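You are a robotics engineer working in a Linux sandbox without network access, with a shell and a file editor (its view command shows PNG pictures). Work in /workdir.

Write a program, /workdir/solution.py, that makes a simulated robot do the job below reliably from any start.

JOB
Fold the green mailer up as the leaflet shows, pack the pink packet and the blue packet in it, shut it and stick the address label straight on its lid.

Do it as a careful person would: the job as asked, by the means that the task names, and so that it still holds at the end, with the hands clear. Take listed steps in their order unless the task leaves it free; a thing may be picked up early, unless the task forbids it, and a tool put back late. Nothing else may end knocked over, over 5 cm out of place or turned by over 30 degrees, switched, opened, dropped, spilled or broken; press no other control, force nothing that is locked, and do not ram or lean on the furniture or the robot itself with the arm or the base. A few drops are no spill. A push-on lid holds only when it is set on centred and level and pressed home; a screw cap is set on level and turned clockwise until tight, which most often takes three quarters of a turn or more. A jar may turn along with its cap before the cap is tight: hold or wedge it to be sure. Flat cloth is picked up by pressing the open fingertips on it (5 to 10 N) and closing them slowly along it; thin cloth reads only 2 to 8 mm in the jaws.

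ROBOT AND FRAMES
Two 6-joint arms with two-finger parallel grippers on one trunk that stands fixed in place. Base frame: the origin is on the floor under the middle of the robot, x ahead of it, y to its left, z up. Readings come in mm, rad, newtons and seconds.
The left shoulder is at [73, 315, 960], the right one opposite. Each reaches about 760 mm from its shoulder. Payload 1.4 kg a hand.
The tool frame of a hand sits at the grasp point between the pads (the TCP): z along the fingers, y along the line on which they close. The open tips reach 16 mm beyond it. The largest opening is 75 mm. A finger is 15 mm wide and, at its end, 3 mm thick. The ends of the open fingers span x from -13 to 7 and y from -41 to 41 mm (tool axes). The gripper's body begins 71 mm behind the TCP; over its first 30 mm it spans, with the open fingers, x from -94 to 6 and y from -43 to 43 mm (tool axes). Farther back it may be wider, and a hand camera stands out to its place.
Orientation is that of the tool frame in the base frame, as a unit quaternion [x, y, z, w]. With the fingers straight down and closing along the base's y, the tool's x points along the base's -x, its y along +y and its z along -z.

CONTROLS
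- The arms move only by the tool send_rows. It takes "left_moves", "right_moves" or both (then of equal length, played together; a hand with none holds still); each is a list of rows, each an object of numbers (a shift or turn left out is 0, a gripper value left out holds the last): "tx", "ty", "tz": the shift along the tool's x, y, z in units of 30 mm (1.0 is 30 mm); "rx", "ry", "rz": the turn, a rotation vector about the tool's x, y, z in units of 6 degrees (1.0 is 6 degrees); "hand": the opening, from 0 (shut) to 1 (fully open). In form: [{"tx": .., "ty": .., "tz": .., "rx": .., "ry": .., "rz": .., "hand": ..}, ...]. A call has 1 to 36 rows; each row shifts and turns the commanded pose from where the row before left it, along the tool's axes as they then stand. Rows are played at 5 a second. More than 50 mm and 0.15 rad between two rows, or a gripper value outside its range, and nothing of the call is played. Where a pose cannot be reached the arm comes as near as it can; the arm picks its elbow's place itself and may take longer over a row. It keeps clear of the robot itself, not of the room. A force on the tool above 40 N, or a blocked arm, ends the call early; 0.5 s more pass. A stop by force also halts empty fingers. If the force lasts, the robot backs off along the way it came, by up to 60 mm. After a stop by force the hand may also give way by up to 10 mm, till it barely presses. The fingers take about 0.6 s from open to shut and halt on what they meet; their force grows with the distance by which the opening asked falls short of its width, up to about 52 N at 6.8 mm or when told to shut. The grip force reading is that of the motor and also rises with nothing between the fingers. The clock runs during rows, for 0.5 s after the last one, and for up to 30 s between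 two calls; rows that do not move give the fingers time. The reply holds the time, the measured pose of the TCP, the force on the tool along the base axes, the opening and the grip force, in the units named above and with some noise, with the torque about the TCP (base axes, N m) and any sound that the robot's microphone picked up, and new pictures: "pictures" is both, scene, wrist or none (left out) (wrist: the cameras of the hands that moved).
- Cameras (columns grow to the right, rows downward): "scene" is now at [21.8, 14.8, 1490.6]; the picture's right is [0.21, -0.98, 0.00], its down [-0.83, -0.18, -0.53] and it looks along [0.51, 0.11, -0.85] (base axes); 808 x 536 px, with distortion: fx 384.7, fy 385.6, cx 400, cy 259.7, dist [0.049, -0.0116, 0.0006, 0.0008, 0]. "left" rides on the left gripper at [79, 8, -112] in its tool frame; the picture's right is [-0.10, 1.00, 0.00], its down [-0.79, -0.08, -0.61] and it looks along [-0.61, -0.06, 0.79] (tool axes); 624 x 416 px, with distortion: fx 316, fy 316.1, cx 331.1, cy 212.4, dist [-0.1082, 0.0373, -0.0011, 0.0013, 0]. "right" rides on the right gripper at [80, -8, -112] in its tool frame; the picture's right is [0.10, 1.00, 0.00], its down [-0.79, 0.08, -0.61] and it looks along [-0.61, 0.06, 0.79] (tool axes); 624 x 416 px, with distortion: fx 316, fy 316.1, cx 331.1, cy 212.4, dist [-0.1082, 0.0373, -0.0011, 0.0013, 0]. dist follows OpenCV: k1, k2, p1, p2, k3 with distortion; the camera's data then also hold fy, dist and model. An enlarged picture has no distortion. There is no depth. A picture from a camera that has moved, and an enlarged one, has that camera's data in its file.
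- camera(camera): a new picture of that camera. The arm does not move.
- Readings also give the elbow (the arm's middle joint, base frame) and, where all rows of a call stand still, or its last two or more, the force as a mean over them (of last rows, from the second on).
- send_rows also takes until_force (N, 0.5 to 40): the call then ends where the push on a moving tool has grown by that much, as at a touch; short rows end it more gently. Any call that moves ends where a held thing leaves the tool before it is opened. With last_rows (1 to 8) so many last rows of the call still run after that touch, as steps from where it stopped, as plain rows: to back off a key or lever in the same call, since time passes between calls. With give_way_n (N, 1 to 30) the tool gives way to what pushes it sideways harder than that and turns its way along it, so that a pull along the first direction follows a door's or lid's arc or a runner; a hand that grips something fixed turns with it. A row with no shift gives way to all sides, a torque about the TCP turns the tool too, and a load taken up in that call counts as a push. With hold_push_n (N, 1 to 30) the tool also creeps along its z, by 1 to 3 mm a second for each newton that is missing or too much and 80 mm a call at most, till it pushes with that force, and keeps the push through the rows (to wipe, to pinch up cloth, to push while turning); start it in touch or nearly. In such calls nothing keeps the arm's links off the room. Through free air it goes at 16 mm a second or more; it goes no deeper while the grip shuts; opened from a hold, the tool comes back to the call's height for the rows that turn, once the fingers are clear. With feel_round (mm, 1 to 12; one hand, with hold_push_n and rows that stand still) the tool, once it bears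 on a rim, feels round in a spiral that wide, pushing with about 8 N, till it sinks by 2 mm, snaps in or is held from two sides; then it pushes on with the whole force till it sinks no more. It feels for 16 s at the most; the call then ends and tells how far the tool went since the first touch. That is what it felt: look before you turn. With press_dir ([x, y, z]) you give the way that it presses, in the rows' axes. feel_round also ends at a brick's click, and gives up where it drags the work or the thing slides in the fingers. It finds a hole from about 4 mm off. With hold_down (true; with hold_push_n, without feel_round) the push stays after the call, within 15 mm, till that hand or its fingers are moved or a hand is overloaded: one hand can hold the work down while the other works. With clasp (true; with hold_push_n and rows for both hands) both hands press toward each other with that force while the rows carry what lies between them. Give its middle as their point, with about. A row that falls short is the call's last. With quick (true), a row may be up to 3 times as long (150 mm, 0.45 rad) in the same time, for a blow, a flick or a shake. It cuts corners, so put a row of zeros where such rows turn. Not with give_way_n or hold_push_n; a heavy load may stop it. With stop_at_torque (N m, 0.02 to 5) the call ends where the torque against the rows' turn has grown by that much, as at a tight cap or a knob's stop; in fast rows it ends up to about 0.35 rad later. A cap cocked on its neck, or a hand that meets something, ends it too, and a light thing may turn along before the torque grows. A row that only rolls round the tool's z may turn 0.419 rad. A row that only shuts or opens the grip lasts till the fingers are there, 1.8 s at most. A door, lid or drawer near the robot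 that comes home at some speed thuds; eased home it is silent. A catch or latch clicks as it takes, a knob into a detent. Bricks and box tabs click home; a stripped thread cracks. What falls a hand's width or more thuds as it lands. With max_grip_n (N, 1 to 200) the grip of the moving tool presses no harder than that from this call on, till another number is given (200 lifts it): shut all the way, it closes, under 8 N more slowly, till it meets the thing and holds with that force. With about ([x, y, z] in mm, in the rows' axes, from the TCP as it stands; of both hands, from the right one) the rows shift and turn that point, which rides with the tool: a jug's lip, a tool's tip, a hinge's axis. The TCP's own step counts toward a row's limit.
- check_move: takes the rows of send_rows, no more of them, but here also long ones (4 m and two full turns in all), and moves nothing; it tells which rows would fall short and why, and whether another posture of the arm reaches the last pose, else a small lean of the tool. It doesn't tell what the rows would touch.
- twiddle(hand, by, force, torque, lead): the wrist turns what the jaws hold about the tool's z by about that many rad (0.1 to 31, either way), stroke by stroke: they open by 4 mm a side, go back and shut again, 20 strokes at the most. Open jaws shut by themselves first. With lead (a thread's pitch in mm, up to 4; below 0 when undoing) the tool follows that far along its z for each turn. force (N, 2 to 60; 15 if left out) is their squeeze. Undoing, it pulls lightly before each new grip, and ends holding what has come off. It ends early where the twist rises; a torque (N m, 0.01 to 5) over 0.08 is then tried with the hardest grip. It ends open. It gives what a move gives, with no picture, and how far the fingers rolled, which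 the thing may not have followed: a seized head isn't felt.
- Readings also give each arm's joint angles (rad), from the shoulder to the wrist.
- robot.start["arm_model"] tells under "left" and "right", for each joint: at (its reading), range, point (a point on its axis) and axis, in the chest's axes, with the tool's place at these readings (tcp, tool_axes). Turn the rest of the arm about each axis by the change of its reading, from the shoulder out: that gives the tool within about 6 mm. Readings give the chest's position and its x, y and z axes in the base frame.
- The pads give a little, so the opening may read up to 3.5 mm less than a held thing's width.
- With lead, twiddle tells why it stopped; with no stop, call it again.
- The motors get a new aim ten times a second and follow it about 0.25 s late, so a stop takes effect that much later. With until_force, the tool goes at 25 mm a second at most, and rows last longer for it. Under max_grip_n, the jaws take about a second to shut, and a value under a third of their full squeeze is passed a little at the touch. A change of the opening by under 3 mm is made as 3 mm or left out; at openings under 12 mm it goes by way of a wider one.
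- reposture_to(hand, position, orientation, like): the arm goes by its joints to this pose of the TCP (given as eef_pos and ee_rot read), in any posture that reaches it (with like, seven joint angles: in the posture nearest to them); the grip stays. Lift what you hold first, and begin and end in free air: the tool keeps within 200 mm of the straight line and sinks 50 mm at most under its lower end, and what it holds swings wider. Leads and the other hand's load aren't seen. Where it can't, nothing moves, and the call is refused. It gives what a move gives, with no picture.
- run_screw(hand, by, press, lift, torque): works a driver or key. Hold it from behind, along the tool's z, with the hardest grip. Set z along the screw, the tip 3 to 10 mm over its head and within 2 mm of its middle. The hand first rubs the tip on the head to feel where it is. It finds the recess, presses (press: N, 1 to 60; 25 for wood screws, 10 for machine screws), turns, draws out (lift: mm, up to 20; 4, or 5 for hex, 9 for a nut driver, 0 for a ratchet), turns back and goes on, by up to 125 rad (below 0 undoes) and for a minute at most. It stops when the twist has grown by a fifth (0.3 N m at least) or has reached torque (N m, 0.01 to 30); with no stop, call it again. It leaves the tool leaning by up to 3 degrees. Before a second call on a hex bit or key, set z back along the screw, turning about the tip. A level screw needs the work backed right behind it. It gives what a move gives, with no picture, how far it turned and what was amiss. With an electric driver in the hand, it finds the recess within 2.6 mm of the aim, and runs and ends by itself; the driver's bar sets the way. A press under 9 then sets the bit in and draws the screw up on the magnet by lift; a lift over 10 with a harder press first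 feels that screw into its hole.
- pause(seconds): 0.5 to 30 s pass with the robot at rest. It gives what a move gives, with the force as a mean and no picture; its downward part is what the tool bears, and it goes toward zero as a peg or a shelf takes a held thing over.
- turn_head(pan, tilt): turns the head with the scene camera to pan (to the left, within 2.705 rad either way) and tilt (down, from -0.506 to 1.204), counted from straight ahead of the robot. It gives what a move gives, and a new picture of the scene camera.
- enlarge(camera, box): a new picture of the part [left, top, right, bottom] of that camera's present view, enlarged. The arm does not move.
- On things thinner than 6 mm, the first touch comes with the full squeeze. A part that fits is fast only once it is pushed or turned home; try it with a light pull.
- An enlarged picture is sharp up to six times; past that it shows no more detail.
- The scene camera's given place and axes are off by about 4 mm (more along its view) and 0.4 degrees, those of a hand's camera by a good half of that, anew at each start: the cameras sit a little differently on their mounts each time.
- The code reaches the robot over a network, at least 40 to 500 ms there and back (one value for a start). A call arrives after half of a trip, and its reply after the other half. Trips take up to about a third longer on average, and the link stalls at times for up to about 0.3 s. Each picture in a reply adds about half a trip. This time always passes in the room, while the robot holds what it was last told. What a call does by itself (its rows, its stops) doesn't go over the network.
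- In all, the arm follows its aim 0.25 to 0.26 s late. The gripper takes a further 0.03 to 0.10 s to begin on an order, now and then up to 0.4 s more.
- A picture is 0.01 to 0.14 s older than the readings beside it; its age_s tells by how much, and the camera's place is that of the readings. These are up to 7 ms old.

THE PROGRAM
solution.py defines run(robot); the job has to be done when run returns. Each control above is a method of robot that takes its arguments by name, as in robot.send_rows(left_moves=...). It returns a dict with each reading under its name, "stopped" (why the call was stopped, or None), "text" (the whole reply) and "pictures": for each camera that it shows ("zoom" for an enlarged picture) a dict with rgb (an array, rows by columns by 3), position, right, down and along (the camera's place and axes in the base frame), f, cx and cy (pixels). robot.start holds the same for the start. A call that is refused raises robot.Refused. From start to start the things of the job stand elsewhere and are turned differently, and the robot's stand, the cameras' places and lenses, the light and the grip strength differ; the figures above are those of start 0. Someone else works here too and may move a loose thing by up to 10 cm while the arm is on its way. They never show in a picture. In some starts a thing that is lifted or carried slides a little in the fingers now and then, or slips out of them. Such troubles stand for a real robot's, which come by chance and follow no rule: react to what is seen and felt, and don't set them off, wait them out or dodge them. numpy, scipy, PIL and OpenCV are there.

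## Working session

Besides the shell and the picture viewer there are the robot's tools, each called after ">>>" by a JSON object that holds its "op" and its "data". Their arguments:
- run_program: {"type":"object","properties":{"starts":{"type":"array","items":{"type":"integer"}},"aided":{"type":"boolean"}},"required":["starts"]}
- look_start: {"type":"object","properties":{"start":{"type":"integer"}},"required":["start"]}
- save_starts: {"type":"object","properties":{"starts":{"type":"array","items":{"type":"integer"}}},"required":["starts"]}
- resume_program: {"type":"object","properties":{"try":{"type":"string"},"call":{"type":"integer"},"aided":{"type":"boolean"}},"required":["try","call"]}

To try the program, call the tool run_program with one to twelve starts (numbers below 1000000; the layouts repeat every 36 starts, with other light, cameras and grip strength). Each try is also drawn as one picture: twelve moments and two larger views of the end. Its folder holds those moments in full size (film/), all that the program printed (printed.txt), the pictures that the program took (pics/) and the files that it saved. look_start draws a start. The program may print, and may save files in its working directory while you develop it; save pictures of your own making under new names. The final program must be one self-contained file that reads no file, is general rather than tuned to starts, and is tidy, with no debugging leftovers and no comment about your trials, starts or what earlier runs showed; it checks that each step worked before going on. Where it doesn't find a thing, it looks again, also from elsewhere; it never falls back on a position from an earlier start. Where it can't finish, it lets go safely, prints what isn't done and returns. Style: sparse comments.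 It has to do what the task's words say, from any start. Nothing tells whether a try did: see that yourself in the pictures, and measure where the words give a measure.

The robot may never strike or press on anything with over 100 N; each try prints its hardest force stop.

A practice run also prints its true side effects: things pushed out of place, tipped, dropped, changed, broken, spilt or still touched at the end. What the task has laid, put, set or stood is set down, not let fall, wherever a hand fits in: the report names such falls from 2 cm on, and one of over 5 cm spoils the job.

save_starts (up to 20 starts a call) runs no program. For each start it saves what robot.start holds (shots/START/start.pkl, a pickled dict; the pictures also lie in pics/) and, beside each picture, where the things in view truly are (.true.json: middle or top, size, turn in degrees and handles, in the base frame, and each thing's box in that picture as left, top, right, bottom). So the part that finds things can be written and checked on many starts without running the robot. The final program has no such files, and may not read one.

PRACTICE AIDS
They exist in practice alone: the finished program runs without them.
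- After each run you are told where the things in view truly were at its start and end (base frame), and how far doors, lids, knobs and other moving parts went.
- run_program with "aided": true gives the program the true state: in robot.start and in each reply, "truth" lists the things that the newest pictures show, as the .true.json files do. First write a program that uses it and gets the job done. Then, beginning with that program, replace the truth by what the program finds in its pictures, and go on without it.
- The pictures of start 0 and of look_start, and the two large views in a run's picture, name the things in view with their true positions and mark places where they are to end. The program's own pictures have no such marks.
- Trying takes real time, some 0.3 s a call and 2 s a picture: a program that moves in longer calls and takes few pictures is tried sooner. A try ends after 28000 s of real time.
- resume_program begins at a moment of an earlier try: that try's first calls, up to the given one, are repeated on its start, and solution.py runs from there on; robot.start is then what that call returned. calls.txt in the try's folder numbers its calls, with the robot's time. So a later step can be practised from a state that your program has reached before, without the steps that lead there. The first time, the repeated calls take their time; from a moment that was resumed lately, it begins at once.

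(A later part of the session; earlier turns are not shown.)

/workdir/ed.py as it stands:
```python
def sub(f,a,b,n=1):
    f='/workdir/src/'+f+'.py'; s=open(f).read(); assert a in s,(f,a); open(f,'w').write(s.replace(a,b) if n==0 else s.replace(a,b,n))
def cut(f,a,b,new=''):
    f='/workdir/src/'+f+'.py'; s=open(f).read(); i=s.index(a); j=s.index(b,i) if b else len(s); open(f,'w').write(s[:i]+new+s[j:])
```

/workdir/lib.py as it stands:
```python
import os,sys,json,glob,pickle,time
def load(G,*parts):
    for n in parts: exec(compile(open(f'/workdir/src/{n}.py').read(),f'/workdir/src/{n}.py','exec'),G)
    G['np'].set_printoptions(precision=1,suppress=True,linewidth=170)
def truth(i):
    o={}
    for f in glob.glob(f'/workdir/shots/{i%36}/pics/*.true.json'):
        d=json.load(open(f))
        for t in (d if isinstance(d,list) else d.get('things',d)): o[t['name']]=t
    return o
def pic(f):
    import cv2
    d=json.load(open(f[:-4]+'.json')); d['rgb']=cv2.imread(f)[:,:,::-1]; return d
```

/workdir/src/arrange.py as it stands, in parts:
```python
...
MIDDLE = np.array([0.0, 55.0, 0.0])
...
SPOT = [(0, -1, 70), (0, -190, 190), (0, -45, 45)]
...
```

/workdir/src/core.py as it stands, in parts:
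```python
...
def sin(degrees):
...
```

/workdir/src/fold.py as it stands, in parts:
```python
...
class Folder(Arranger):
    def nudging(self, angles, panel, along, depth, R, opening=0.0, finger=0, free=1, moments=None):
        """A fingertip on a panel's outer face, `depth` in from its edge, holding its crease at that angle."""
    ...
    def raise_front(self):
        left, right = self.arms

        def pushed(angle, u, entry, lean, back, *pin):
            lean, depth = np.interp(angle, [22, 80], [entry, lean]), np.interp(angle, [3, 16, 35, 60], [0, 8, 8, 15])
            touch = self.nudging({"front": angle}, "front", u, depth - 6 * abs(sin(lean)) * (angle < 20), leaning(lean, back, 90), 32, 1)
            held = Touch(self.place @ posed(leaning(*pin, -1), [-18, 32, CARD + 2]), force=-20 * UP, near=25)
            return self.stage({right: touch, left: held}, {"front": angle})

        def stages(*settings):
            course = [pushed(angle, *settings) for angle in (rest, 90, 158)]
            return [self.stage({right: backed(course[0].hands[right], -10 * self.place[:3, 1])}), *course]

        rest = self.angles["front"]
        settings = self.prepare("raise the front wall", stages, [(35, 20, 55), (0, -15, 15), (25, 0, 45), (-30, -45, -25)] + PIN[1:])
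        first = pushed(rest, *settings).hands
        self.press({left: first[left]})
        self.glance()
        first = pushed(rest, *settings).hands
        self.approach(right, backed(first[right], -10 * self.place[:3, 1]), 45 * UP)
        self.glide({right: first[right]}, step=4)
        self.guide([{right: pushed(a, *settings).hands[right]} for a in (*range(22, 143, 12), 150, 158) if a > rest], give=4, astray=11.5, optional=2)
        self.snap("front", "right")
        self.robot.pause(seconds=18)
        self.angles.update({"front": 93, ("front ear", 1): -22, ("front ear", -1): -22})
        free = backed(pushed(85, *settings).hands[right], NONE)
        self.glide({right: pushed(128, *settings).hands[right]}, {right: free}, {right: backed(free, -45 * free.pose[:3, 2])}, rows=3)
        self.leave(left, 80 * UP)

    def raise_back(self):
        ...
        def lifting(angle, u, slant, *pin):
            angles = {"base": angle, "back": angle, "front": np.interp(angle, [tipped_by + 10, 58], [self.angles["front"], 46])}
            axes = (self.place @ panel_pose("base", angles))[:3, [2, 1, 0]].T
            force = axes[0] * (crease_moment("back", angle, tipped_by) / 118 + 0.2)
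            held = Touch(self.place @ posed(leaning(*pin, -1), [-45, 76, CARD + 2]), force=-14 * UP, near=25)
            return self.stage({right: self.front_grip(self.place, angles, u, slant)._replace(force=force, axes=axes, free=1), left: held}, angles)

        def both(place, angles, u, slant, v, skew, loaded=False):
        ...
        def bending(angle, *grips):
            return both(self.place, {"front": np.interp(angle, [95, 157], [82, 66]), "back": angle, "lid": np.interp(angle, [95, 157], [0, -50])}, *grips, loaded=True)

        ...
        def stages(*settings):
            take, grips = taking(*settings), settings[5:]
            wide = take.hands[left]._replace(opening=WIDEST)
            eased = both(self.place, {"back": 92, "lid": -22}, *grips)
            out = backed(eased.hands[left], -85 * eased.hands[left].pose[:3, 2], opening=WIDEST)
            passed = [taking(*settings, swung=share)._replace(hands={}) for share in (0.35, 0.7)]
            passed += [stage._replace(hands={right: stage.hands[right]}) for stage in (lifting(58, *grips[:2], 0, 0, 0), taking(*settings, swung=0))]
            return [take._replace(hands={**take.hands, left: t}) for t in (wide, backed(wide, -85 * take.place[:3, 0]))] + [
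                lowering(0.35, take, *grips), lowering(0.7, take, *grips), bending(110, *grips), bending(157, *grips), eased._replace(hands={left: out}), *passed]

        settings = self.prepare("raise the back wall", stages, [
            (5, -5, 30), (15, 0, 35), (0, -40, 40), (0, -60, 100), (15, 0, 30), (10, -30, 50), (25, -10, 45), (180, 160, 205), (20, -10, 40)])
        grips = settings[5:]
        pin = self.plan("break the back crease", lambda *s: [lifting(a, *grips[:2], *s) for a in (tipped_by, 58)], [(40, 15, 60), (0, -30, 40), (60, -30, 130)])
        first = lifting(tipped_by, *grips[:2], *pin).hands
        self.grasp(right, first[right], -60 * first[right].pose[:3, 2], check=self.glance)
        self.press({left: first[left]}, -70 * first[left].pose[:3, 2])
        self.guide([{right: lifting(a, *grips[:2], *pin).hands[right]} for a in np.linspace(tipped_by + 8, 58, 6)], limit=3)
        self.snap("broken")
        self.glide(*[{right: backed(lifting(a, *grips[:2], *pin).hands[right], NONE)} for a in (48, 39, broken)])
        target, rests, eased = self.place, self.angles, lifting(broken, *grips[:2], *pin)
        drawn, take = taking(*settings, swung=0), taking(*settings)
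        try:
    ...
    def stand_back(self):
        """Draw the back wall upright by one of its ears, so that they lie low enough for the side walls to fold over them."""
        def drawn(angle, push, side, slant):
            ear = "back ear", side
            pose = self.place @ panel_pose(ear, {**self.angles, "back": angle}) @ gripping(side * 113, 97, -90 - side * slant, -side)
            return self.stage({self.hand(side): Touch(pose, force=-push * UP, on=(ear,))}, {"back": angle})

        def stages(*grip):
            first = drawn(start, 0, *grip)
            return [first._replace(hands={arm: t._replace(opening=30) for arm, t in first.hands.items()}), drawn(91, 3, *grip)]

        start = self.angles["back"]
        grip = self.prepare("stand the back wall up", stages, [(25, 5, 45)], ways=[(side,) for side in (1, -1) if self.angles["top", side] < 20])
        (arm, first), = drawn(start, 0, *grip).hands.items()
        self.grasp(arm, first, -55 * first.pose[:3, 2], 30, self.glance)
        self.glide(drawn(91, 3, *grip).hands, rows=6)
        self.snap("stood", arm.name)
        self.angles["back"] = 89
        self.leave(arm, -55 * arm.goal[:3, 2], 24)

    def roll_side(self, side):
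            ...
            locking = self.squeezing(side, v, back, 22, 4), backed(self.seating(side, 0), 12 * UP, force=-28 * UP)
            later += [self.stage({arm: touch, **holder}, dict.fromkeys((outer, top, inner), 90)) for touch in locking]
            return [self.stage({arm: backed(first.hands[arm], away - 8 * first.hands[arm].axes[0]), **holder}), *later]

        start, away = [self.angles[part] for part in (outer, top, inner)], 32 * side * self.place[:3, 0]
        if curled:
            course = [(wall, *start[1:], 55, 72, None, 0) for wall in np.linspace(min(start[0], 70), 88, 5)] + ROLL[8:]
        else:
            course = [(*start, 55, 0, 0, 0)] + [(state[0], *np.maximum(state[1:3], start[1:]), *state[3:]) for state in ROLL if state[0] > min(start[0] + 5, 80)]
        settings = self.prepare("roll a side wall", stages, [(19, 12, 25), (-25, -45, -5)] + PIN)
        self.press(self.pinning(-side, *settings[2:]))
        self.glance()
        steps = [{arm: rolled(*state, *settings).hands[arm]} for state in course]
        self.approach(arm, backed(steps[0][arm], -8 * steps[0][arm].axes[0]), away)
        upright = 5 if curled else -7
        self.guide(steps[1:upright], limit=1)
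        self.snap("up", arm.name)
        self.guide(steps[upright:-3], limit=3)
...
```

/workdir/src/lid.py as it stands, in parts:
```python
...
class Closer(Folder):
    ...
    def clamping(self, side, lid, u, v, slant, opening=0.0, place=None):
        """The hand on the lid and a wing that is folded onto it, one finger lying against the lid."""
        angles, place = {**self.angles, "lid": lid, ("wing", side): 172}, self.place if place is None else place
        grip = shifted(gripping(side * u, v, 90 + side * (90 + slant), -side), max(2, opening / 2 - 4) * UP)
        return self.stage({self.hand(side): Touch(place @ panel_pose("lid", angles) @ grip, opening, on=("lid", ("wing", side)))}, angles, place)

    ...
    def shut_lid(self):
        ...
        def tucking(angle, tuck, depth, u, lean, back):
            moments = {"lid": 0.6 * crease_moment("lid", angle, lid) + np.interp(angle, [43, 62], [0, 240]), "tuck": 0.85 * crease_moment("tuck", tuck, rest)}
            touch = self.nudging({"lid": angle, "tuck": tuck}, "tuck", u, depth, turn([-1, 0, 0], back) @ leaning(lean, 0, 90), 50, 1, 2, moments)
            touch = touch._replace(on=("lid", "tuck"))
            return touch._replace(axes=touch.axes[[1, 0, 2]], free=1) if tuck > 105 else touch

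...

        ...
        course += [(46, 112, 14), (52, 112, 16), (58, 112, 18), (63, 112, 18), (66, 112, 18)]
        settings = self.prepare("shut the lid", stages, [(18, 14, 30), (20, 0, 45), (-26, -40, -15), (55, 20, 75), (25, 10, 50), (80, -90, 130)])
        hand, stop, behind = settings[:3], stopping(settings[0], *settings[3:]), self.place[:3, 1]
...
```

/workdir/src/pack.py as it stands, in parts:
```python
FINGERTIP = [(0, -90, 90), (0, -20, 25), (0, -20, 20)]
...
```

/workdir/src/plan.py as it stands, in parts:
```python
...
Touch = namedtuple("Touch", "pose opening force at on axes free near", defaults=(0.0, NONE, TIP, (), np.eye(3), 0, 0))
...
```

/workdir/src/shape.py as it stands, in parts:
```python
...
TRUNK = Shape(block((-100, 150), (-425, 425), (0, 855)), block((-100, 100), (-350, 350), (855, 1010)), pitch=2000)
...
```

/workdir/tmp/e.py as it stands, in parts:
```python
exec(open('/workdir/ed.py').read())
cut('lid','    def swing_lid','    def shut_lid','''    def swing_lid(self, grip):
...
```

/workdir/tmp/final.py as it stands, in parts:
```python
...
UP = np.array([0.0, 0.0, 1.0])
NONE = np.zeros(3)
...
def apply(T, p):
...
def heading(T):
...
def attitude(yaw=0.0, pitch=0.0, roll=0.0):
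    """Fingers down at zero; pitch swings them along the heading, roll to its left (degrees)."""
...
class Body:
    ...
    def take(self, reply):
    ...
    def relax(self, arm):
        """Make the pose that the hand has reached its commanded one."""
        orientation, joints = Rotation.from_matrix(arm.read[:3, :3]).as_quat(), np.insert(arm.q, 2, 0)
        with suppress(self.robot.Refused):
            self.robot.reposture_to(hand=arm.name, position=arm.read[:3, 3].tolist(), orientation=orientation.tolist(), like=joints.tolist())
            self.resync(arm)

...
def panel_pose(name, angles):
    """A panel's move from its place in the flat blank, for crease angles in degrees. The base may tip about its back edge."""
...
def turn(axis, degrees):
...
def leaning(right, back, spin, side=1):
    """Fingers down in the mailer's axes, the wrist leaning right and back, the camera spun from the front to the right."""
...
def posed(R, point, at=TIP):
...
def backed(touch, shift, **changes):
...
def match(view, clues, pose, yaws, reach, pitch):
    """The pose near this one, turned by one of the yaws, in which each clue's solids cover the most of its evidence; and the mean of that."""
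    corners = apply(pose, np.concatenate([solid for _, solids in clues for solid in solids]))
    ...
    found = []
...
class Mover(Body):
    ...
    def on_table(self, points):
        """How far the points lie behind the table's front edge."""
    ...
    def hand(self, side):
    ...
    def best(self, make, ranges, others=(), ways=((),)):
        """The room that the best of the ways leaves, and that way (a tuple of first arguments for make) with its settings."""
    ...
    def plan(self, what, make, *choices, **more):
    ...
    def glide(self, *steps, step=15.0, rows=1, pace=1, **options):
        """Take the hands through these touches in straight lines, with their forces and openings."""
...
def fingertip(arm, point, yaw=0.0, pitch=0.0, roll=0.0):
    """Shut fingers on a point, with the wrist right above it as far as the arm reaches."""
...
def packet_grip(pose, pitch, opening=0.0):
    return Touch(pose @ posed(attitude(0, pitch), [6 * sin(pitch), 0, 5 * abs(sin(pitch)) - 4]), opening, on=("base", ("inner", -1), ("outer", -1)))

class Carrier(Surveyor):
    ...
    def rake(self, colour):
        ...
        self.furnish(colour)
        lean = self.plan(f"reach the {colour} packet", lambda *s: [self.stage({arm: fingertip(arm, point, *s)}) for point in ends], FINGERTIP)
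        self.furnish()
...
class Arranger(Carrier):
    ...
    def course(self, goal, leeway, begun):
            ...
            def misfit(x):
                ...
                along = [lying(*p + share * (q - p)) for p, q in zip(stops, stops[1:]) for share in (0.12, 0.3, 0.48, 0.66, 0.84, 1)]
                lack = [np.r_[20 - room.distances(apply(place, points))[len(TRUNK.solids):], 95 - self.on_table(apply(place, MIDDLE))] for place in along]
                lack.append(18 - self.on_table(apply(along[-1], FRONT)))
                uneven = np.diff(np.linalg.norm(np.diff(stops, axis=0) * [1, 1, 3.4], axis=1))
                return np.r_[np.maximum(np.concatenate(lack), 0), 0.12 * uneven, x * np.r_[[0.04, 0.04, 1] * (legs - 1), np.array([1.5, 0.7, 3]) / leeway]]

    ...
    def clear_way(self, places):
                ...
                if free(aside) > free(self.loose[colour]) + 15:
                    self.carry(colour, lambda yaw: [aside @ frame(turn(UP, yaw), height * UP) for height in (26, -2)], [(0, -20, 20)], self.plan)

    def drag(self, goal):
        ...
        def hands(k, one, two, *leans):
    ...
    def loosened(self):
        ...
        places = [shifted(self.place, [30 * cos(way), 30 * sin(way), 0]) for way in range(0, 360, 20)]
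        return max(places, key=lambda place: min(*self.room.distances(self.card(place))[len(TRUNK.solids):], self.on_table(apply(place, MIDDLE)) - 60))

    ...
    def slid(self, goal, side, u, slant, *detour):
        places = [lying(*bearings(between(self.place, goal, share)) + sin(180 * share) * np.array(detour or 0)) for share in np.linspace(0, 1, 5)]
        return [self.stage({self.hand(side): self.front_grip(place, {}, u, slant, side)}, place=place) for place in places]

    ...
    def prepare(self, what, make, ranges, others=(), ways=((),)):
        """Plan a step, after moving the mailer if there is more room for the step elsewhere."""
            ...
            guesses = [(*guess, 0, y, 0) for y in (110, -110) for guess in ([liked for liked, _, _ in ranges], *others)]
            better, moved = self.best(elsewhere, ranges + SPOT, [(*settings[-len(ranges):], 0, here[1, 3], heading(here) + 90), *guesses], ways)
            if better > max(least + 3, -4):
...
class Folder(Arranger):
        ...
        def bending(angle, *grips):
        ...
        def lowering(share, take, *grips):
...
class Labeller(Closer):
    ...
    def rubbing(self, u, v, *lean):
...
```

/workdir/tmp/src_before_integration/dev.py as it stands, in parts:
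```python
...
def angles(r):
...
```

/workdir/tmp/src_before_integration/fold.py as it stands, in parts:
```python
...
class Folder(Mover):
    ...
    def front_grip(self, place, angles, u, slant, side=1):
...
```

```bash
cd /workdir && cp -r src tmp/src_before_wrap && python3 - <<'E'
exec(open('/workdir/ed.py').read())
sub('core','''        orientation, joints = Rotation.from_matrix(arm.read[:3, :3]).as_quat(), np.insert(arm.q, 2, 0)
''','''        orientation, joints = Rotation.from_matrix(arm.read[:3, :3]).as_quat().tolist(), np.insert(arm.q, 2, 0).tolist()
''')
sub('core','orientation=orientation.tolist(), like=joints.tolist())','orientation=orientation, like=joints)')
sub('sight','''"""The pose near this one, turned by one of the yaws, in which each clue's solids cover the most of its evidence; and the mean of that."""''','''"""The pose near this one, turned by one of the yaws, in which each clue's solids cover the most evidence; and its score."""''')
sub('pack','''    return Touch(pose @ posed(attitude(0, pitch), [6 * sin(pitch), 0, 5 * abs(sin(pitch)) - 4]), opening, on=''','''    grip = posed(attitude(0, pitch), [6 * sin(pitch), 0, 5 * abs(sin(pitch)) - 4])
    return Touch(pose @ grip, opening, on=''')
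sub('pack','''self.plan(f"reach the {colour} packet", lambda *s: [self.stage({arm: fingertip(arm, point, *s)}) for point in ends], FINGERTIP)''','''self.plan(f"reach the {colour} packet", lambda *s: [self.stage({arm: fingertip(arm, p, *s)}) for p in ends], FINGERTIP)''')
sub('arrange','''[len(TRUNK.solids):], 95 - self.on_table(apply(place, MIDDLE))] for place in along]''','''[len(TRUNK.solids):], 95 - self.on_table(apply(place, MIDDLE))]
                        for place in along]''')
sub('arrange','''                return np.r_[np.maximum(np.concatenate(lack), 0), 0.12 * uneven, x * np.r_[[0.04, 0.04, 1] * (legs - 1), np.array([1.5, 0.7, 3]) / leeway]]''','''                aside = x * np.r_[[0.04, 0.04, 1] * (legs - 1), np.array([1.5, 0.7, 3]) / leeway]
                return np.r_[np.maximum(np.concatenate(lack), 0), 0.12 * uneven, aside]''')
sub('arrange','''for height in (26, -2)], [(0, -20, 20)], self.plan)''','''for height in (26, -2)],
                               [(0, -20, 20)], self.plan)''')
sub('arrange','''[len(TRUNK.solids):], self.on_table(apply(place, MIDDLE)) - 60))''','''[len(TRUNK.solids):],
                                                 self.on_table(apply(place, MIDDLE)) - 60))''')
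sub('arrange','''np.array(detour or 0)) for share in np.linspace(0, 1, 5)]''','''np.array(detour or 0))
                  for share in np.linspace(0, 1, 5)]''')
sub('arrange','''            better, moved = self.best(elsewhere, ranges + SPOT, [(*settings[-len(ranges):], 0, here[1, 3], heading(here) + 90), *guesses], ways)''','''            nearby = *settings[-len(ranges):], 0, here[1, 3], heading(here) + 90
            better, moved = self.best(elsewhere, ranges + SPOT, [nearby, *guesses], ways)''')
sub('fold','''150, 158) if a > rest], give=4,''','''150, 158) if a > rest],
                   give=4,''')
sub('fold','''            return self.stage({right: self.front_grip(self.place, angles, u, slant)._replace(force=force, axes=axes, free=1), left: held}, angles)''','''            pinch = self.front_grip(self.place, angles, u, slant)._replace(force=force, axes=axes, free=1)
            return self.stage({right: pinch, left: held}, angles)''')
sub('fold','''            return both(self.place, {"front": np.interp(angle, [95, 157], [82, 66]), "back": angle, "lid": np.interp(angle, [95, 157], [0, -50])}, *grips, loaded=True)''','''            angles = {"front": np.interp(angle, [95, 157], [82, 66]), "back": angle, "lid": np.interp(angle, [95, 157], [0, -50])}
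            return both(self.place, angles, *grips, loaded=True)''')
sub('fold','''{right: stage.hands[right]}) for stage in (lifting(58,''','''{right: stage.hands[right]})
                       for stage in (lifting(58,''')
sub('fold','''for a in (tipped_by, 58)], [(40, 15, 60)''','''for a in (tipped_by, 58)],
                        [(40, 15, 60)''')
sub('fold','''        grip = self.prepare("stand the back wall up", stages, [(25, 5, 45)], ways=[(side,) for side in (1, -1) if self.angles["top", side] < 20])''','''        open_sides = [(side,) for side in (1, -1) if self.angles["top", side] < 20]
        grip = self.prepare("stand the back wall up", stages, [(25, 5, 45)], ways=open_sides)''')
sub('fold','''            course = [(*start, 55, 0, 0, 0)] + [(state[0],''','''            course = [(*start, 55, 0, 0, 0)]
            course += [(state[0],''')
sub('lid','''        return self.stage({self.hand(side): Touch(place @ panel_pose("lid", angles) @ grip, opening, on=("lid", ("wing", side)))}, angles, place)''','''        touch = Touch(place @ panel_pose("lid", angles) @ grip, opening, on=("lid", ("wing", side)))
        return self.stage({self.hand(side): touch}, angles, place)''')
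sub('lid','''[0, 240]), "tuck": 0.85''','''[0, 240]),
                       "tuck": 0.85''')
sub('lid','''            touch = self.nudging({"lid": angle, "tuck": tuck}, "tuck", u, depth, turn([-1, 0, 0], back) @ leaning(lean, 0, 90), 50, 1, 2, moments)
            touch = touch._replace(on=("lid", "tuck"))''','''            R = turn([-1, 0, 0], back) @ leaning(lean, 0, 90)
            touch = self.nudging({"lid": angle, "tuck": tuck}, "tuck", u, depth, R, 50, 1, 2, moments)._replace(on=("lid", "tuck"))''')
sub('lid','''        settings = self.prepare("shut the lid", stages, [(18, 14, 30), (20, 0, 45), (-26, -40, -15), (55, 20, 75), (25, 10, 50), (80, -90, 130)])''','''        ranges = [(18, 14, 30), (20, 0, 45), (-26, -40, -15), (55, 20, 75), (25, 10, 50), (80, -90, 130)]
        settings = self.prepare("shut the lid", stages, ranges)''')
E
sed -n 92,178p src/fold.py; cat src/label.py
```

```text
        self.robot.pause(seconds=18)
        self.angles.update({"front": 93, ("front ear", 1): -22, ("front ear", -1): -22})
        free = backed(pushed(85, *settings).hands[right], NONE)
        self.glide({right: pushed(128, *settings).hands[right]}, {right: free}, {right: backed(free, -45 * free.pose[:3, 2])}, rows=3)
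        self.leave(left, 80 * UP)

    def raise_back(self):
        """Break the back crease by lifting the base, take the lid while it hangs in the air, and pull the back wall over by it."""
        left, right = self.arms
        broken, tipped_by = 30.0, min(45, self.angles["base"])

        def lifting(angle, u, slant, *pin):
            angles = {"base": angle, "back": angle, "front": np.interp(angle, [tipped_by + 10, 58], [self.angles["front"], 46])}
            axes = (self.place @ panel_pose("base", angles))[:3, [2, 1, 0]].T
            force = axes[0] * (crease_moment("back", angle, tipped_by) / 118 + 0.2)
            held = Touch(self.place @ posed(leaning(*pin, -1), [-45, 76, CARD + 2]), force=-14 * UP, near=25)
            pinch = self.front_grip(self.place, angles, u, slant)._replace(force=force, axes=axes, free=1)
            return self.stage({right: pinch, left: held}, angles)

        def both(place, angles, u, slant, v, skew, loaded=False):
            angles = {**self.angles, "base": 0, **angles}
            lid = place @ panel_pose("lid", angles) @ gripping(-62.5, v, -skew)
            crease = apply(inverse(lid) @ place, crease_line("lid", angles)[0] + [u, 0, 0])
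            wall = (place @ panel_pose("back", angles))[:3, [2, 1, 0]].T
            bend = crease_moment("back", angles["back"], broken) + np.interp(angles["back"], [140, 157], [0, 130])
            unbend = crease_moment("lid", angles["lid"], 0)
            pushes = [(bend - unbend) / 63, min(-bend / 118 - 0.5, (bend - unbend) / 63 * cos(angles["back"]))]
            force = np.linalg.lstsq([wall[0], place[:3, 2]], pushes, rcond=None)[0] * loaded
            counter = -force * [1, 1, angles["back"] < 80] - loaded * UP * (angles["back"] >= 80)
            return self.stage({left: Touch(lid, 0, force, crease, ("lid", ("wing", -1)), wall, 1),
                               right: self.front_grip(place, angles, u, slant)._replace(force=counter, axes=place[:3, [1, 0, 2]].T, free=1)},
                              angles, place)

        def taking(tilt, roll, yaw, pull, sag, *grips, swung=1.0):
            R = turn(UP, swung * yaw) @ turn([0, 1, 0], roll) @ turn([-1, 0, 0], tilt + 0.8 * roll + broken)
            angles = {**self.angles, "base": 0, "front": 85 - sag, "back": broken}
            return both(rested(self.place @ posed(R, [0, -59 - pull, 0], [0, -59, 0]), angles), angles, *grips)

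        def bending(angle, *grips):
            angles = {"front": np.interp(angle, [95, 157], [82, 66]), "back": angle, "lid": np.interp(angle, [95, 157], [0, -50])}
            return both(self.place, angles, *grips, loaded=True)

        def lowering(share, take, *grips):
            angles = {**take.angles, "front": 82, "back": 80}
            angles = {name: angle + share * (angles[name] - angle) for name, angle in take.angles.items()}
            return both(rested(blend(take.place, self.place, share), angles), angles, *grips, loaded=True)

        def stages(*settings):
            take, grips = taking(*settings), settings[5:]
            wide = take.hands[left]._replace(opening=WIDEST)
            eased = both(self.place, {"back": 92, "lid": -22}, *grips)
            out = backed(eased.hands[left], -85 * eased.hands[left].pose[:3, 2], opening=WIDEST)
            passed = [taking(*settings, swung=share)._replace(hands={}) for share in (0.35, 0.7)]
            passed += [stage._replace(hands={right: stage.hands[right]})
                       for stage in (lifting(58, *grips[:2], 0, 0, 0), taking(*settings, swung=0))]
            return [take._replace(hands={**take.hands, left: t}) for t in (wide, backed(wide, -85 * take.place[:3, 0]))] + [
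                lowering(0.35, take, *grips), lowering(0.7, take, *grips), bending(110, *grips), bending(157, *grips), eased._replace(hands={left: out}), *passed]

        settings = self.prepare("raise the back wall", stages, [
            (5, -5, 30), (15, 0, 35), (0, -40, 40), (0, -60, 100), (15, 0, 30), (10, -30, 50), (25, -10, 45), (180, 160, 205), (20, -10, 40)])
        grips = settings[5:]
        pin = self.plan("break the back crease", lambda *s: [lifting(a, *grips[:2], *s) for a in (tipped_by, 58)],
                        [(40, 15, 60), (0, -30, 40), (60, -30, 130)])
        first = lifting(tipped_by, *grips[:2], *pin).hands
        self.grasp(right, first[right], -60 * first[right].pose[:3, 2], check=self.glance)
        self.press({left: first[left]}, -70 * first[left].pose[:3, 2])
        self.guide([{right: lifting(a, *grips[:2], *pin).hands[right]} for a in np.linspace(tipped_by + 8, 58, 6)], limit=3)
        self.snap("broken")
        self.glide(*[{right: backed(lifting(a, *grips[:2], *pin).hands[right], NONE)} for a in (48, 39, broken)])
        target, rests, eased = self.place, self.angles, lifting(broken, *grips[:2], *pin)
        drawn, take = taking(*settings, swung=0), taking(*settings)
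        try:
            self.angles = eased.angles
            self.leave(left, -90 * first[left].pose[:3, 2])
            self.rest(left)
            self.glide(*[{right: stage.hands[right]._replace(force=0.4 * UP)} for stage in (drawn, take)])
            self.settle(right, tries=1)
            if right.opening < 1:
                raise Failed("the blank slipped from the fingers")
            self.place, self.angles = take.place, take.angles
            hanging = fit_card(self.card_view(take.place), take.place, take.angles, right.pose[:3, 3])
            self.noted("glance", self.seen, hanging)
            self.noted("lid off", (inverse(take.hands[left].pose) @ both(hanging.place, hanging.angles, *grips).hands[left].pose)[:3, 3])
            if sound(hanging):
                self.place, self.angles = hanging.place, hanging.angles
            self.grasp(left, both(self.place, {}, *grips).hands[left], -85 * take.place[:3, 0], WIDEST)
        except Failed:
LABEL_SPOT = np.array([18.0, 1.5, 64.0])
LAYING = [(24, 23, 50), *PIN[1:]]


def label_grip(label, dip, camera, slant, droop=0.0):
    """Fingers on the label's near corner, bending it up by `dip`; the rest of it slopes by `droop`."""
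    near = tipped([0, 46, 0], [-1, 0, 0], droop) @ tipped([0, -15, 0], [-1, 0, 0], dip - droop)
    return Touch(label @ near @ shifted(gripping(-33 * camera, -32, 90 - camera * slant, camera), -CARD / 2 * UP))


class Labeller(Closer):
    label_hold = None
    label_laid = label_rubbed = False

    def rubbing(self, u, v, *lean):
        return Touch(self.place @ posed(leaning(*lean, -1), LABEL_SPOT + [u, v, 2]), force=-7 * UP, near=25)

    def laying(self, camera, slant, dip, *pin):
        laid = label_grip(self.place @ frame(None, LABEL_SPOT), dip, camera, slant)._replace(on=("lid", "tuck", "front"))
        return [self.stage({self.right: backed(laid, d, opening=12), self.left: self.rubbing(0, 5, *pin)})
                for d in (NONE, -35 * self.place[:3, 1] + 15 * UP)] + [self.stage({self.right: backed(laid, 90 * UP)})]

    def take_label(self):
        """Pinch the label's free corner, roll it off its backing and lift it."""
        right, label = self.right, self.find("label")

        def peeling(roll, lift, camera, slant, dip):
            move = label @ shifted(tipped([-camera * 17, 0, 0], [0, camera, 0], roll), [camera * lift / 5.4, 0, lift]) @ inverse(label)
            return {right: carried(label_grip(label, dip, camera, slant), move)}

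        def stages(camera, slant, dip, *lay):
            around = label_grip(label, dip, camera, slant)._replace(opening=18 + dip)
            hands = {right: around}, {right: backed(around, -25 * label[:3, 1])}, peeling(16, 55, camera, slant, dip)
            return [*map(self.stage, hands), *self.laying(camera, slant, *lay)]

        def still_there():
            points = apply(label, Chart((-44, -40), (45, 85), 4, 0).points)
            if wooden(self.view_round(points.reshape(-1, 3)).sample(points), self.wood).mean() > 0.025:
                raise Failed("the label was moved")

        self.furnish("label")
        camera, slant, dip, *_ = self.prepare("stick the label on", stages, [(30, -30, 55), (8, 6, 50), *LAYING], ways=[(-1,), (1,)])
        self.furnish()
        taken = label_grip(label, dip, camera, slant)
        self.approach(right, backed(taken, NONE, opening=14 + dip), -25 * label[:3, 1], still_there)
        self.snap("around", "right")
        for roll, pull in ((16, 3), (22, 6), (30, 9)):
            rolled, lifted = (peeling(roll, lift, camera, slant, dip) for lift in (0, 16))
            self.glide({right: taken}, rolled, {right: lifted[right]._replace(force=pull * UP)}, lifted, rows=5, max_grip_n=200)
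            self.settle(right, tries=2)
            self.snap("peeled", "right")
            self.noted("peel", right.miss(), right.force)
            if right.miss()[2] < 8:
                break
        else:
            self.glide({right: taken})
            self.leave(right, -40 * label[:3, 1], 14 + dip)
            raise Failed("the label does not come off the feeder")
        self.label_hold = camera, slant
        with suppress(Failed):
            self.glide(peeling(roll, 55, camera, slant, dip), step=6)
            self.glide({right: label_grip(shifted(label, 90 * UP), dip, camera, slant, dip)})

    def lay_label(self):
        """Set the label's far edge on the lid, lower the rest, and hold it down while the fingers come away."""
        left, right = self.arms
        dip, *pin = self.plan("lay the label", partial(self.laying, *self.label_hold), LAYING)

        def over(height, droop=dip):
            return {right: label_grip(self.place @ frame(None, LABEL_SPOT + height * UP), dip, *self.label_hold, droop)}

        self.travel(right, over(60)[right], 60)
        if self.label_at(self.loose["label"]) is not None:
            self.label_hold = None
            raise Failed("the label stayed on the feeder")
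        self.glance()
        self.glide(over(20))
        self.settle(right)
        self.snap("over")
        self.glide(*[over(0, droop) for droop in np.linspace(dip, 1, 7)], step=3)
        self.settle(right)
        self.snap("laid")
        self.press({left: self.rubbing(0, 5, *pin)})
        self.label_laid = True
        del self.loose["label"]
        self.leave(right, -35 * self.place[:3, 1] + 15 * UP, 12)
        self.snap("freed")
        self.rest(right)
        self.leave(left, 30 * UP)

    def label_at(self, guess):
        view, clues = self.view_round(guess[None, :3, 3], 100), label_clues(self.wood)[:1]
        pose, score = match(view, clues, guess, np.arange(-20, 20, 0.5), 24, 1.5)
        self.noted("find", "label at", view, pose, score)
        return pose if score > 0.5 else None

    def rub_label(self):
        spot = self.place @ frame(None, LABEL_SPOT)
        label = self.label_at(spot)
        if label is None:
            self.label_hold = self.label_laid = None
            raise Failed("the label is not on the lid")
        off = inverse(spot) @ label
        dabs = apply(off, [(u, v, 0) for u in (-33, 0, 33) for v in (-31, 0, 31)])[:, :2]
        lean = self.prepare("rub the label down", lambda *s: [self.stage({self.left: self.rubbing(*dab, *s)}) for dab in dabs[::2]], PIN[1:])
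        touches = [self.rubbing(*dab, *lean) for dab in dabs]
        self.travel(self.left, backed(touches[0], 30 * UP))
        self.glide(*[{self.left: t} for dab in touches for t in (backed(dab, 10 * UP), backed(dab, NONE), dab, dab, backed(dab, 10 * UP))], rows=2)
        self.label_rubbed = True
        self.noted("label", off[:3, 3], heading(off))
        if abs(heading(off)) > 5:
            print(f"The label is {abs(heading(off)):.0f} degrees askew.")
```

```bash
cd /workdir && python3 - <<'E'
exec(open('/workdir/ed.py').read())
sub('fold','''            return self.stage({left: Touch(lid, 0, force, crease, ("lid", ("wing", -1)), wall, 1),
                               right: self.front_grip(place, angles, u, slant)._replace(force=counter, axes=place[:3, [1, 0, 2]].T, free=1)},
                              angles, place)''','''            pinch = self.front_grip(place, angles, u, slant)._replace(force=counter, axes=place[:3, [1, 0, 2]].T, free=1)
            return self.stage({left: Touch(lid, 0, force, crease, ("lid", ("wing", -1)), wall, 1), right: pinch}, angles, place)''')
sub('fold','''            return [take._replace(hands={**take.hands, left: t}) for t in (wide, backed(wide, -85 * take.place[:3, 0]))] + [
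                lowering(0.35, take, *grips), lowering(0.7, take, *grips), bending(110, *grips), bending(157, *grips), eased._replace(hands={left: out}), *passed]

        settings = self.prepare("raise the back wall", stages, [
            (5, -5, 30), (15, 0, 35), (0, -40, 40), (0, -60, 100), (15, 0, 30), (10, -30, 50), (25, -10, 45), (180, 160, 205), (20, -10, 40)])''','''            reaching = [take._replace(hands={**take.hands, left: t}) for t in (wide, backed(wide, -85 * take.place[:3, 0]))]
            pulling = [lowering(0.35, take, *grips), lowering(0.7, take, *grips), bending(110, *grips), bending(157, *grips)]
            return [*reaching, *pulling, eased._replace(hands={left: out}), *passed]

        hang_ranges = [(5, -5, 30), (15, 0, 35), (0, -40, 40), (0, -60, 100), (15, 0, 30)]
        grip_ranges = [(10, -30, 50), (25, -10, 45), (180, 160, 205), (20, -10, 40)]
        settings = self.prepare("raise the back wall", stages, hang_ranges + grip_ranges)''')
sub('label','''[self.stage({self.left: self.rubbing(*dab, *s)}) for dab in dabs[::2]]''','''[self.stage({self.left: self.rubbing(*at, *s)}) for at in dabs[::2]]''')
sub('label','''        self.glide(*[{self.left: t} for dab in touches for t in (backed(dab, 10 * UP), backed(dab, NONE), dab, dab, backed(dab, 10 * UP))], rows=2)''','''        strokes = [(backed(dab, 10 * UP), backed(dab, NONE), dab, dab, backed(dab, 10 * UP)) for dab in touches]
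        self.glide(*[{self.left: touch} for stroke in strokes for touch in stroke], rows=2)''')
E
python3 final.py tmp/final.py; python3 build.py limit=6800 quiet=1; (time python3 dry.py 20 | tail -5) 2>&1 | cut -c1-200; python3 build.py limit=6800 quiet=1; ls tmp/STOP
```

```text
unused ['_', 'run']
idle slack 207 ['self']
idle resync 261 ['self']
idle rows 271 ['self']
idle parted 287 ['self']
idle sweep 327 ['self']
2313 lines 119196 chars; over 120: 120 over 140: 0 max 140
  route right 56 [0, 4, 11, 1]
== rub the label down [382, -31, 740] -83 1089 s cpu 77
  plan rub the label down [35, 0, 90] {}
  label [0. 0. 0.] -0.0
DONE 1122 s cpu 77

real	1m17.414s
user	1m17.273s
sys	0m0.059sls: cannot access 'tmp/STOP': No such file or directory
```

>>> {"op": "run_program", "data": {"starts": [128,123,129,138,111,155,121,126,141,112,115,116], "aided": true}}

```text
start 128: the program ran to its end; ended at 1783 s after 816 calls; force stops 0; side effects: none; picture: runs/100_start128/film.png
truly, at the start (base frame, mm): green mailer middle [292.0, 103.0, 742.0], turned -93.0 degrees; pink packet middle [502.0, 311.0, 749.0], turned -19.0 degrees; green mailer inside top [296.0, 103.0, 743.0], turned -93.0 degrees; blue packet middle [245.0, 272.0, 752.0], turned -2.0 degrees; address label middle [327.0, -263.0, 815.0], turned -113.0 degrees; green mailer right outer wall middle [286.0, -16.0, 741.0], turned to -0.0 degrees (shut 90.0, open 0.0); green mailer right wall top middle [284.0, -51.0, 741.0], turned to 0.0 degrees (shut 90.0, open 0.0); green mailer right inner wall middle [282.0, -86.0, 741.0], turned to 0.0 degrees (shut 90.0, open 0.0); green mailer right front ear middle [197.0, -3.0, 741.0], turned to -0.0 degrees (shut 90.0, open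 0.0); green mailer right back ear middle [375.0, -12.0, 742.0], turned to -0.0 degrees (shut 90.0, open 0.0); green mailer left inner wall middle [302.0, 292.0, 741.0], turned to 0.0 degrees (shut 90.0, open 0.0); green mailer left wall top middle [300.0, 258.0, 741.0], turned to 0.0 degrees (shut 90.0, open 0.0); green mailer left outer wall middle [299.0, 223.0, 741.0], turned to -0.0 degrees (shut 90.0, open 0.0); green mailer front wall middle [202.0, 108.0, 741.0], turned to -0.0 degrees (shut 90.0, open 0.0); green mailer back wall middle [383.0, 99.0, 742.0], turned to -0.0 degrees (shut 90.0, open 0.0); green mailer left back ear middle [387.0, 210.0, 742.0], turned to 0.0 degrees (shut 90.0, open 0.0)
truly, at the end (base frame, mm): green mailer middle [387.0, -57.0, 741.0], turned -78.0 degrees; blue packet middle [381.0, -27.0, 752.0], turned 7.0 degrees; address label middle [391.0, -75.0, 804.0], turned -78.0 degrees; label feeder middle [361.0, -277.0, 777.0], turned -113.0 degrees; teal swab middle [462.0, -447.0, 755.0], turned 2.0 degrees; teal swab middle [463.0, -472.0, 755.0], turned 2.0 degrees; oil stained swab middle [464.0, -497.0, 755.0], turned 2.0 degrees; teal swab middle [464.0, -522.0, 755.0], turned 2.0 degrees; teal swab middle [465.0, -547.0, 755.0], turned 2.0 degrees; swab rest middle [464.0, -522.0, 747.0], turned -88.0 degrees; teal swab middle [466.0, -572.0, 755.0], turned 2.0 degrees; teal swab middle [466.0, -597.0, 755.0], turned 2.0 degrees; green mailer right wall top middle [405.0, -141.0, 805.0], turned to 90.2 degrees (shut 90.0, open 0.0); green mailer right outer wall middle [405.0, -144.0, 773.0], turned to 89.6 degrees (shut 90.0, open 0.0); green mailer right inner wall middle [404.0, -137.0, 773.0], turned to 89.2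 degrees (shut 90.0, open 0.0); green mailer right lid wing middle [403.0, -130.0, 779.0], turned to 95.1 degrees (shut 90.0, open 0.0)
truly, parts that move: green mailer right outer wall turns from 90 (shut) to 0 (open) degrees: -0 at the start, -0 to 90.4 on the way, 89.6 at the end; green mailer right wall top turns from 90 (shut) to 0 (open) degrees: 0 at the start, -0.1 to 98.3 on the way, 90.2 at the end; green mailer right inner wall turns from 90 (shut) to 0 (open) degrees: 0 at the start, 0 to 106 on the way, 89.2 at the end; green mailer right front ear turns from 90 (shut) to 0 (open) degrees: -0 at the start, -69.2 to 142.7 on the way, 89.5 at the end; green mailer right back ear turns from 90 (shut) to 0 (open) degrees: -0 at the start, -41.7 to 141.9 on the way, 89.5 at the end; green mailer left inner wall turns from 90 (shut) to 0 (open) degrees: 0 at the start, 0 to 104.9 on the way, 89.2 at the end; green mailer left wall top turns from 90 (shut) to 0 (open) degrees: 0 at the start, -0.1 to 98.4 on the way, 90.1 at the end; green mailer left outer wall turns from 90 (shut) to 0 (open) degrees: -0 at the start, -0 to 90.4 on the way, 89.6 at the end

start 123: the program ran to its end; ended at 1952 s after 831 calls; force stops 1, the hardest at 40 N; side effects: none; picture: runs/100_start123/film.png
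truly, at the start (base frame, mm): green mailer middle [414.0, -119.0, 742.0], turned 53.0 degrees; pink packet middle [300.0, 194.0, 749.0], turned 147.0 degrees; green mailer inside top [411.0, -117.0, 743.0], turned 53.0 degrees; blue packet middle [453.0, 172.0, 749.0], turned -168.0 degrees; address label middle [555.0, -394.0, 815.0], turned -60.0 degrees; green mailer right lid wing middle [331.0, 70.0, 742.0], turned to -0.0 degrees (shut 90.0, open 0.0); green mailer lid middle [271.0, -11.0, 742.0], turned to 0.0 degrees (shut 90.0, open 0.0); green mailer right back ear middle [410.0, 23.0, 742.0], turned to -0.0 degrees (shut 90.0, open 0.0); green mailer left wall top middle [320.0, -243.0, 742.0], turned to -0.0 degrees (shut 90.0, open 0.0); green mailer tuck flap middle [203.0, 41.0, 741.0], turned to 0.0 degrees (shut 90.0, open 0.0); green mailer left outer wall middle [341.0, -215.0, 742.0], turned to 0.0 degrees (shut 90.0, open 0.0); green mailer left inner wall middle [299.0, -270.0, 742.0], turned to -0.0 degrees (shut 90.0, open 0.0); green mailer back wall middle [342.0, -64.0, 742.0], turned to -0.0 degrees (shut 90.0, open 0.0); green mailer left back ear middle [276.0, -154.0, 742.0], turned to -0.0 degrees (shut 90.0, open 0.0); green mailer left front ear middle [417.0, -262.0, 742.0], turned to 0.0 degrees (shut 90.0, open 0.0); green mailer right outer wall middle [487.0, -24.0, 742.0], turned to -0.0 degrees (shut 90.0, open 0.0)
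truly, at the end (base frame, mm): green mailer middle [367.0, -197.0, 741.0], turned -78.0 degrees; blue packet middle [363.0, -169.0, 752.0], turned -168.0 degrees; address label middle [370.0, -211.0, 804.0], turned -78.0 degrees; green mailer right wall top middle [385.0, -281.0, 805.0], turned to 90.0 degrees (shut 90.0, open 0.0); green mailer right outer wall middle [386.0, -284.0, 773.0], turned to 89.6 degrees (shut 90.0, open 0.0); green mailer right lid wing middle [384.0, -270.0, 779.0], turned to 95.5 degrees (shut 90.0, open 0.0); green mailer right inner wall middle [384.0, -277.0, 774.0], turned to 89.4 degrees (shut 90.0, open 0.0); green mailer lid middle [368.0, -197.0, 802.0], turned to 91.4 degrees (shut 90.0, open 0.0); green mailer front wall middle [309.0, -210.0, 773.0], turned to 89.4 degrees (shut 90.0, open 0.0); green mailer tuck flap middle [312.0, -209.0, 772.0], turned to 88.1 degrees (shut 90.0, open 0.0); green mailer back wall middle [424.0, -185.0, 773.0], turned to 90.9 degrees (shut 90.0, open 0.0); teal swab middle [483.0, -573.0, 755.0], turned 1.0 degrees; green mailer left wall top middle [349.0, -114.0, 804.0], turned to 90.6 degrees (shut 90.0, open 0.0); teal swab middle [484.0, -598.0, 755.0], turned 1.0 degrees; green mailer left lid wing middle [352.0, -125.0, 779.0], turned to 98.6 degrees (shut 90.0, open 0.0); green mailer left front ear middle [316.0, -121.0, 772.0], turned to 89.5 degrees (shut 90.0, open 0.0)
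truly, parts that move: green mailer right lid wing turns from 90 (shut) to 0 (open) degrees: -0 at the start, -0 to 172 on the way, 95.5 at the end; green mailer lid turns from 90 (shut) to 0 (open) degrees: 0 at the start, -52.2 to 91.4 on the way, 91.4 at the end; green mailer right back ear turns from 90 (shut) to 0 (open) degrees: -0 at the start, -49 to 140.3 on the way, 89.5 at the end; green mailer left wall top turns from 90 (shut) to 0 (open) degrees: -0 at the start, -0.1 to 96.7 on the way, 90.6 at the end; green mailer tuck flap turns from 90 (shut) to 0 (open) degrees: 0 at the start, 0 to 115.5 on the way, 88.1 at the end; green mailer left outer wall turns from 90 (shut) to 0 (open) degrees: 0 at the start, -1 to 90.4 on the way, 89.6 at the end; green mailer left inner wall turns from 90 (shut) to 0 (open) degrees: -0 at the start, -0 to 103.6 on the way, 88.8 at the end; green mailer back wall turns from 90 (shut) to 0 (open) degrees: -0 at the start, -0 to 162.2 on the way, 90.9 at the end

start 129: the program ran to its end; ended at 1785 s after 828 calls; force stops 0; side effects: none; picture: runs/100_start129/film.png
truly, at the start (base frame, mm): green mailer middle [555.0, -184.0, 742.0], turned 38.0 degrees; pink packet middle [433.0, 166.0, 749.0], turned -124.0 degrees; green mailer inside top [552.0, -181.0, 743.0], turned 38.0 degrees; blue packet middle [454.0, 323.0, 749.0], turned 146.0 degrees; address label middle [636.0, -414.0, 815.0], turned -119.0 degrees; green mailer tuck flap middle [393.0, 25.0, 741.0], turned to 0.0 degrees (shut 90.0, open 0.0); green mailer left lid wing middle [365.0, -104.0, 742.0], turned to -0.0 degrees (shut 90.0, open 0.0); green mailer left back ear middle [412.0, -182.0, 742.0], turned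 to -0.0 degrees (shut 90.0, open 0.0); green mailer lid middle [445.0, -43.0, 742.0], turned to -0.0 degrees (shut 90.0, open 0.0); green mailer left inner wall middle [405.0, -300.0, 742.0], turned to -0.0 degrees (shut 90.0, open 0.0); green mailer left wall top middle [432.0, -279.0, 742.0], turned to -0.0 degrees (shut 90.0, open 0.0); green mailer left outer wall middle [460.0, -258.0, 742.0], turned to -0.0 degrees (shut 90.0, open 0.0); green mailer back wall middle [499.0, -113.0, 742.0], turned to -0.0 degrees (shut 90.0, open 0.0); green mailer right lid wing middle [524.0, 19.0, 742.0], turned to -0.0 degrees (shut 90.0, open 0.0); green mailer left front ear middle [522.0, -323.0, 742.0], turned to -0.0 degrees (shut 90.0, open 0.0); green mailer right back ear middle [588.0, -46.0, 742.0], turned to -0.0 degrees (shut 90.0, open 0.0)
truly, at the end (base frame, mm): green mailer middle [369.0, -158.0, 741.0], turned -85.0 degrees; blue packet middle [373.0, -131.0, 752.0], turned -179.0 degrees; address label middle [370.0, -177.0, 804.0], turned -86.0 degrees; green mailer right wall top middle [376.0, -243.0, 805.0], turned to 89.9 degrees (shut 90.0, open 0.0); green mailer right outer wall middle [377.0, -247.0, 773.0], turned to 89.6 degrees (shut 90.0, open 0.0); green mailer right lid wing middle [376.0, -233.0, 779.0], turned to 93.9 degrees (shut 90.0, open 0.0); green mailer right inner wall middle [376.0, -239.0, 774.0], turned to 89.5 degrees (shut 90.0, open 0.0); green mailer right back ear middle [408.0, -241.0, 771.0], turned to 89.5 degrees (shut 90.0, open 0.0); green mailer lid middle [370.0, -158.0, 802.0], turned to 91.2 degrees (shut 90.0, open 0.0); green mailer front wall middle [310.0, -163.0, 773.0], turned to 89.3 degrees (shut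 90.0, open 0.0); green mailer tuck flap middle [313.0, -163.0, 772.0], turned to 88.4 degrees (shut 90.0, open 0.0); green mailer back wall middle [427.0, -154.0, 773.0], turned to 91.1 degrees (shut 90.0, open 0.0); teal swab middle [529.0, -596.0, 755.0], turned 3.0 degrees; green mailer left wall top middle [362.0, -73.0, 805.0], turned to 90.3 degrees (shut 90.0, open 0.0); teal swab middle [530.0, -621.0, 755.0], turned 3.0 degrees; green mailer left lid wing middle [364.0, -85.0, 779.0], turned to 98.0 degrees (shut 90.0, open 0.0)
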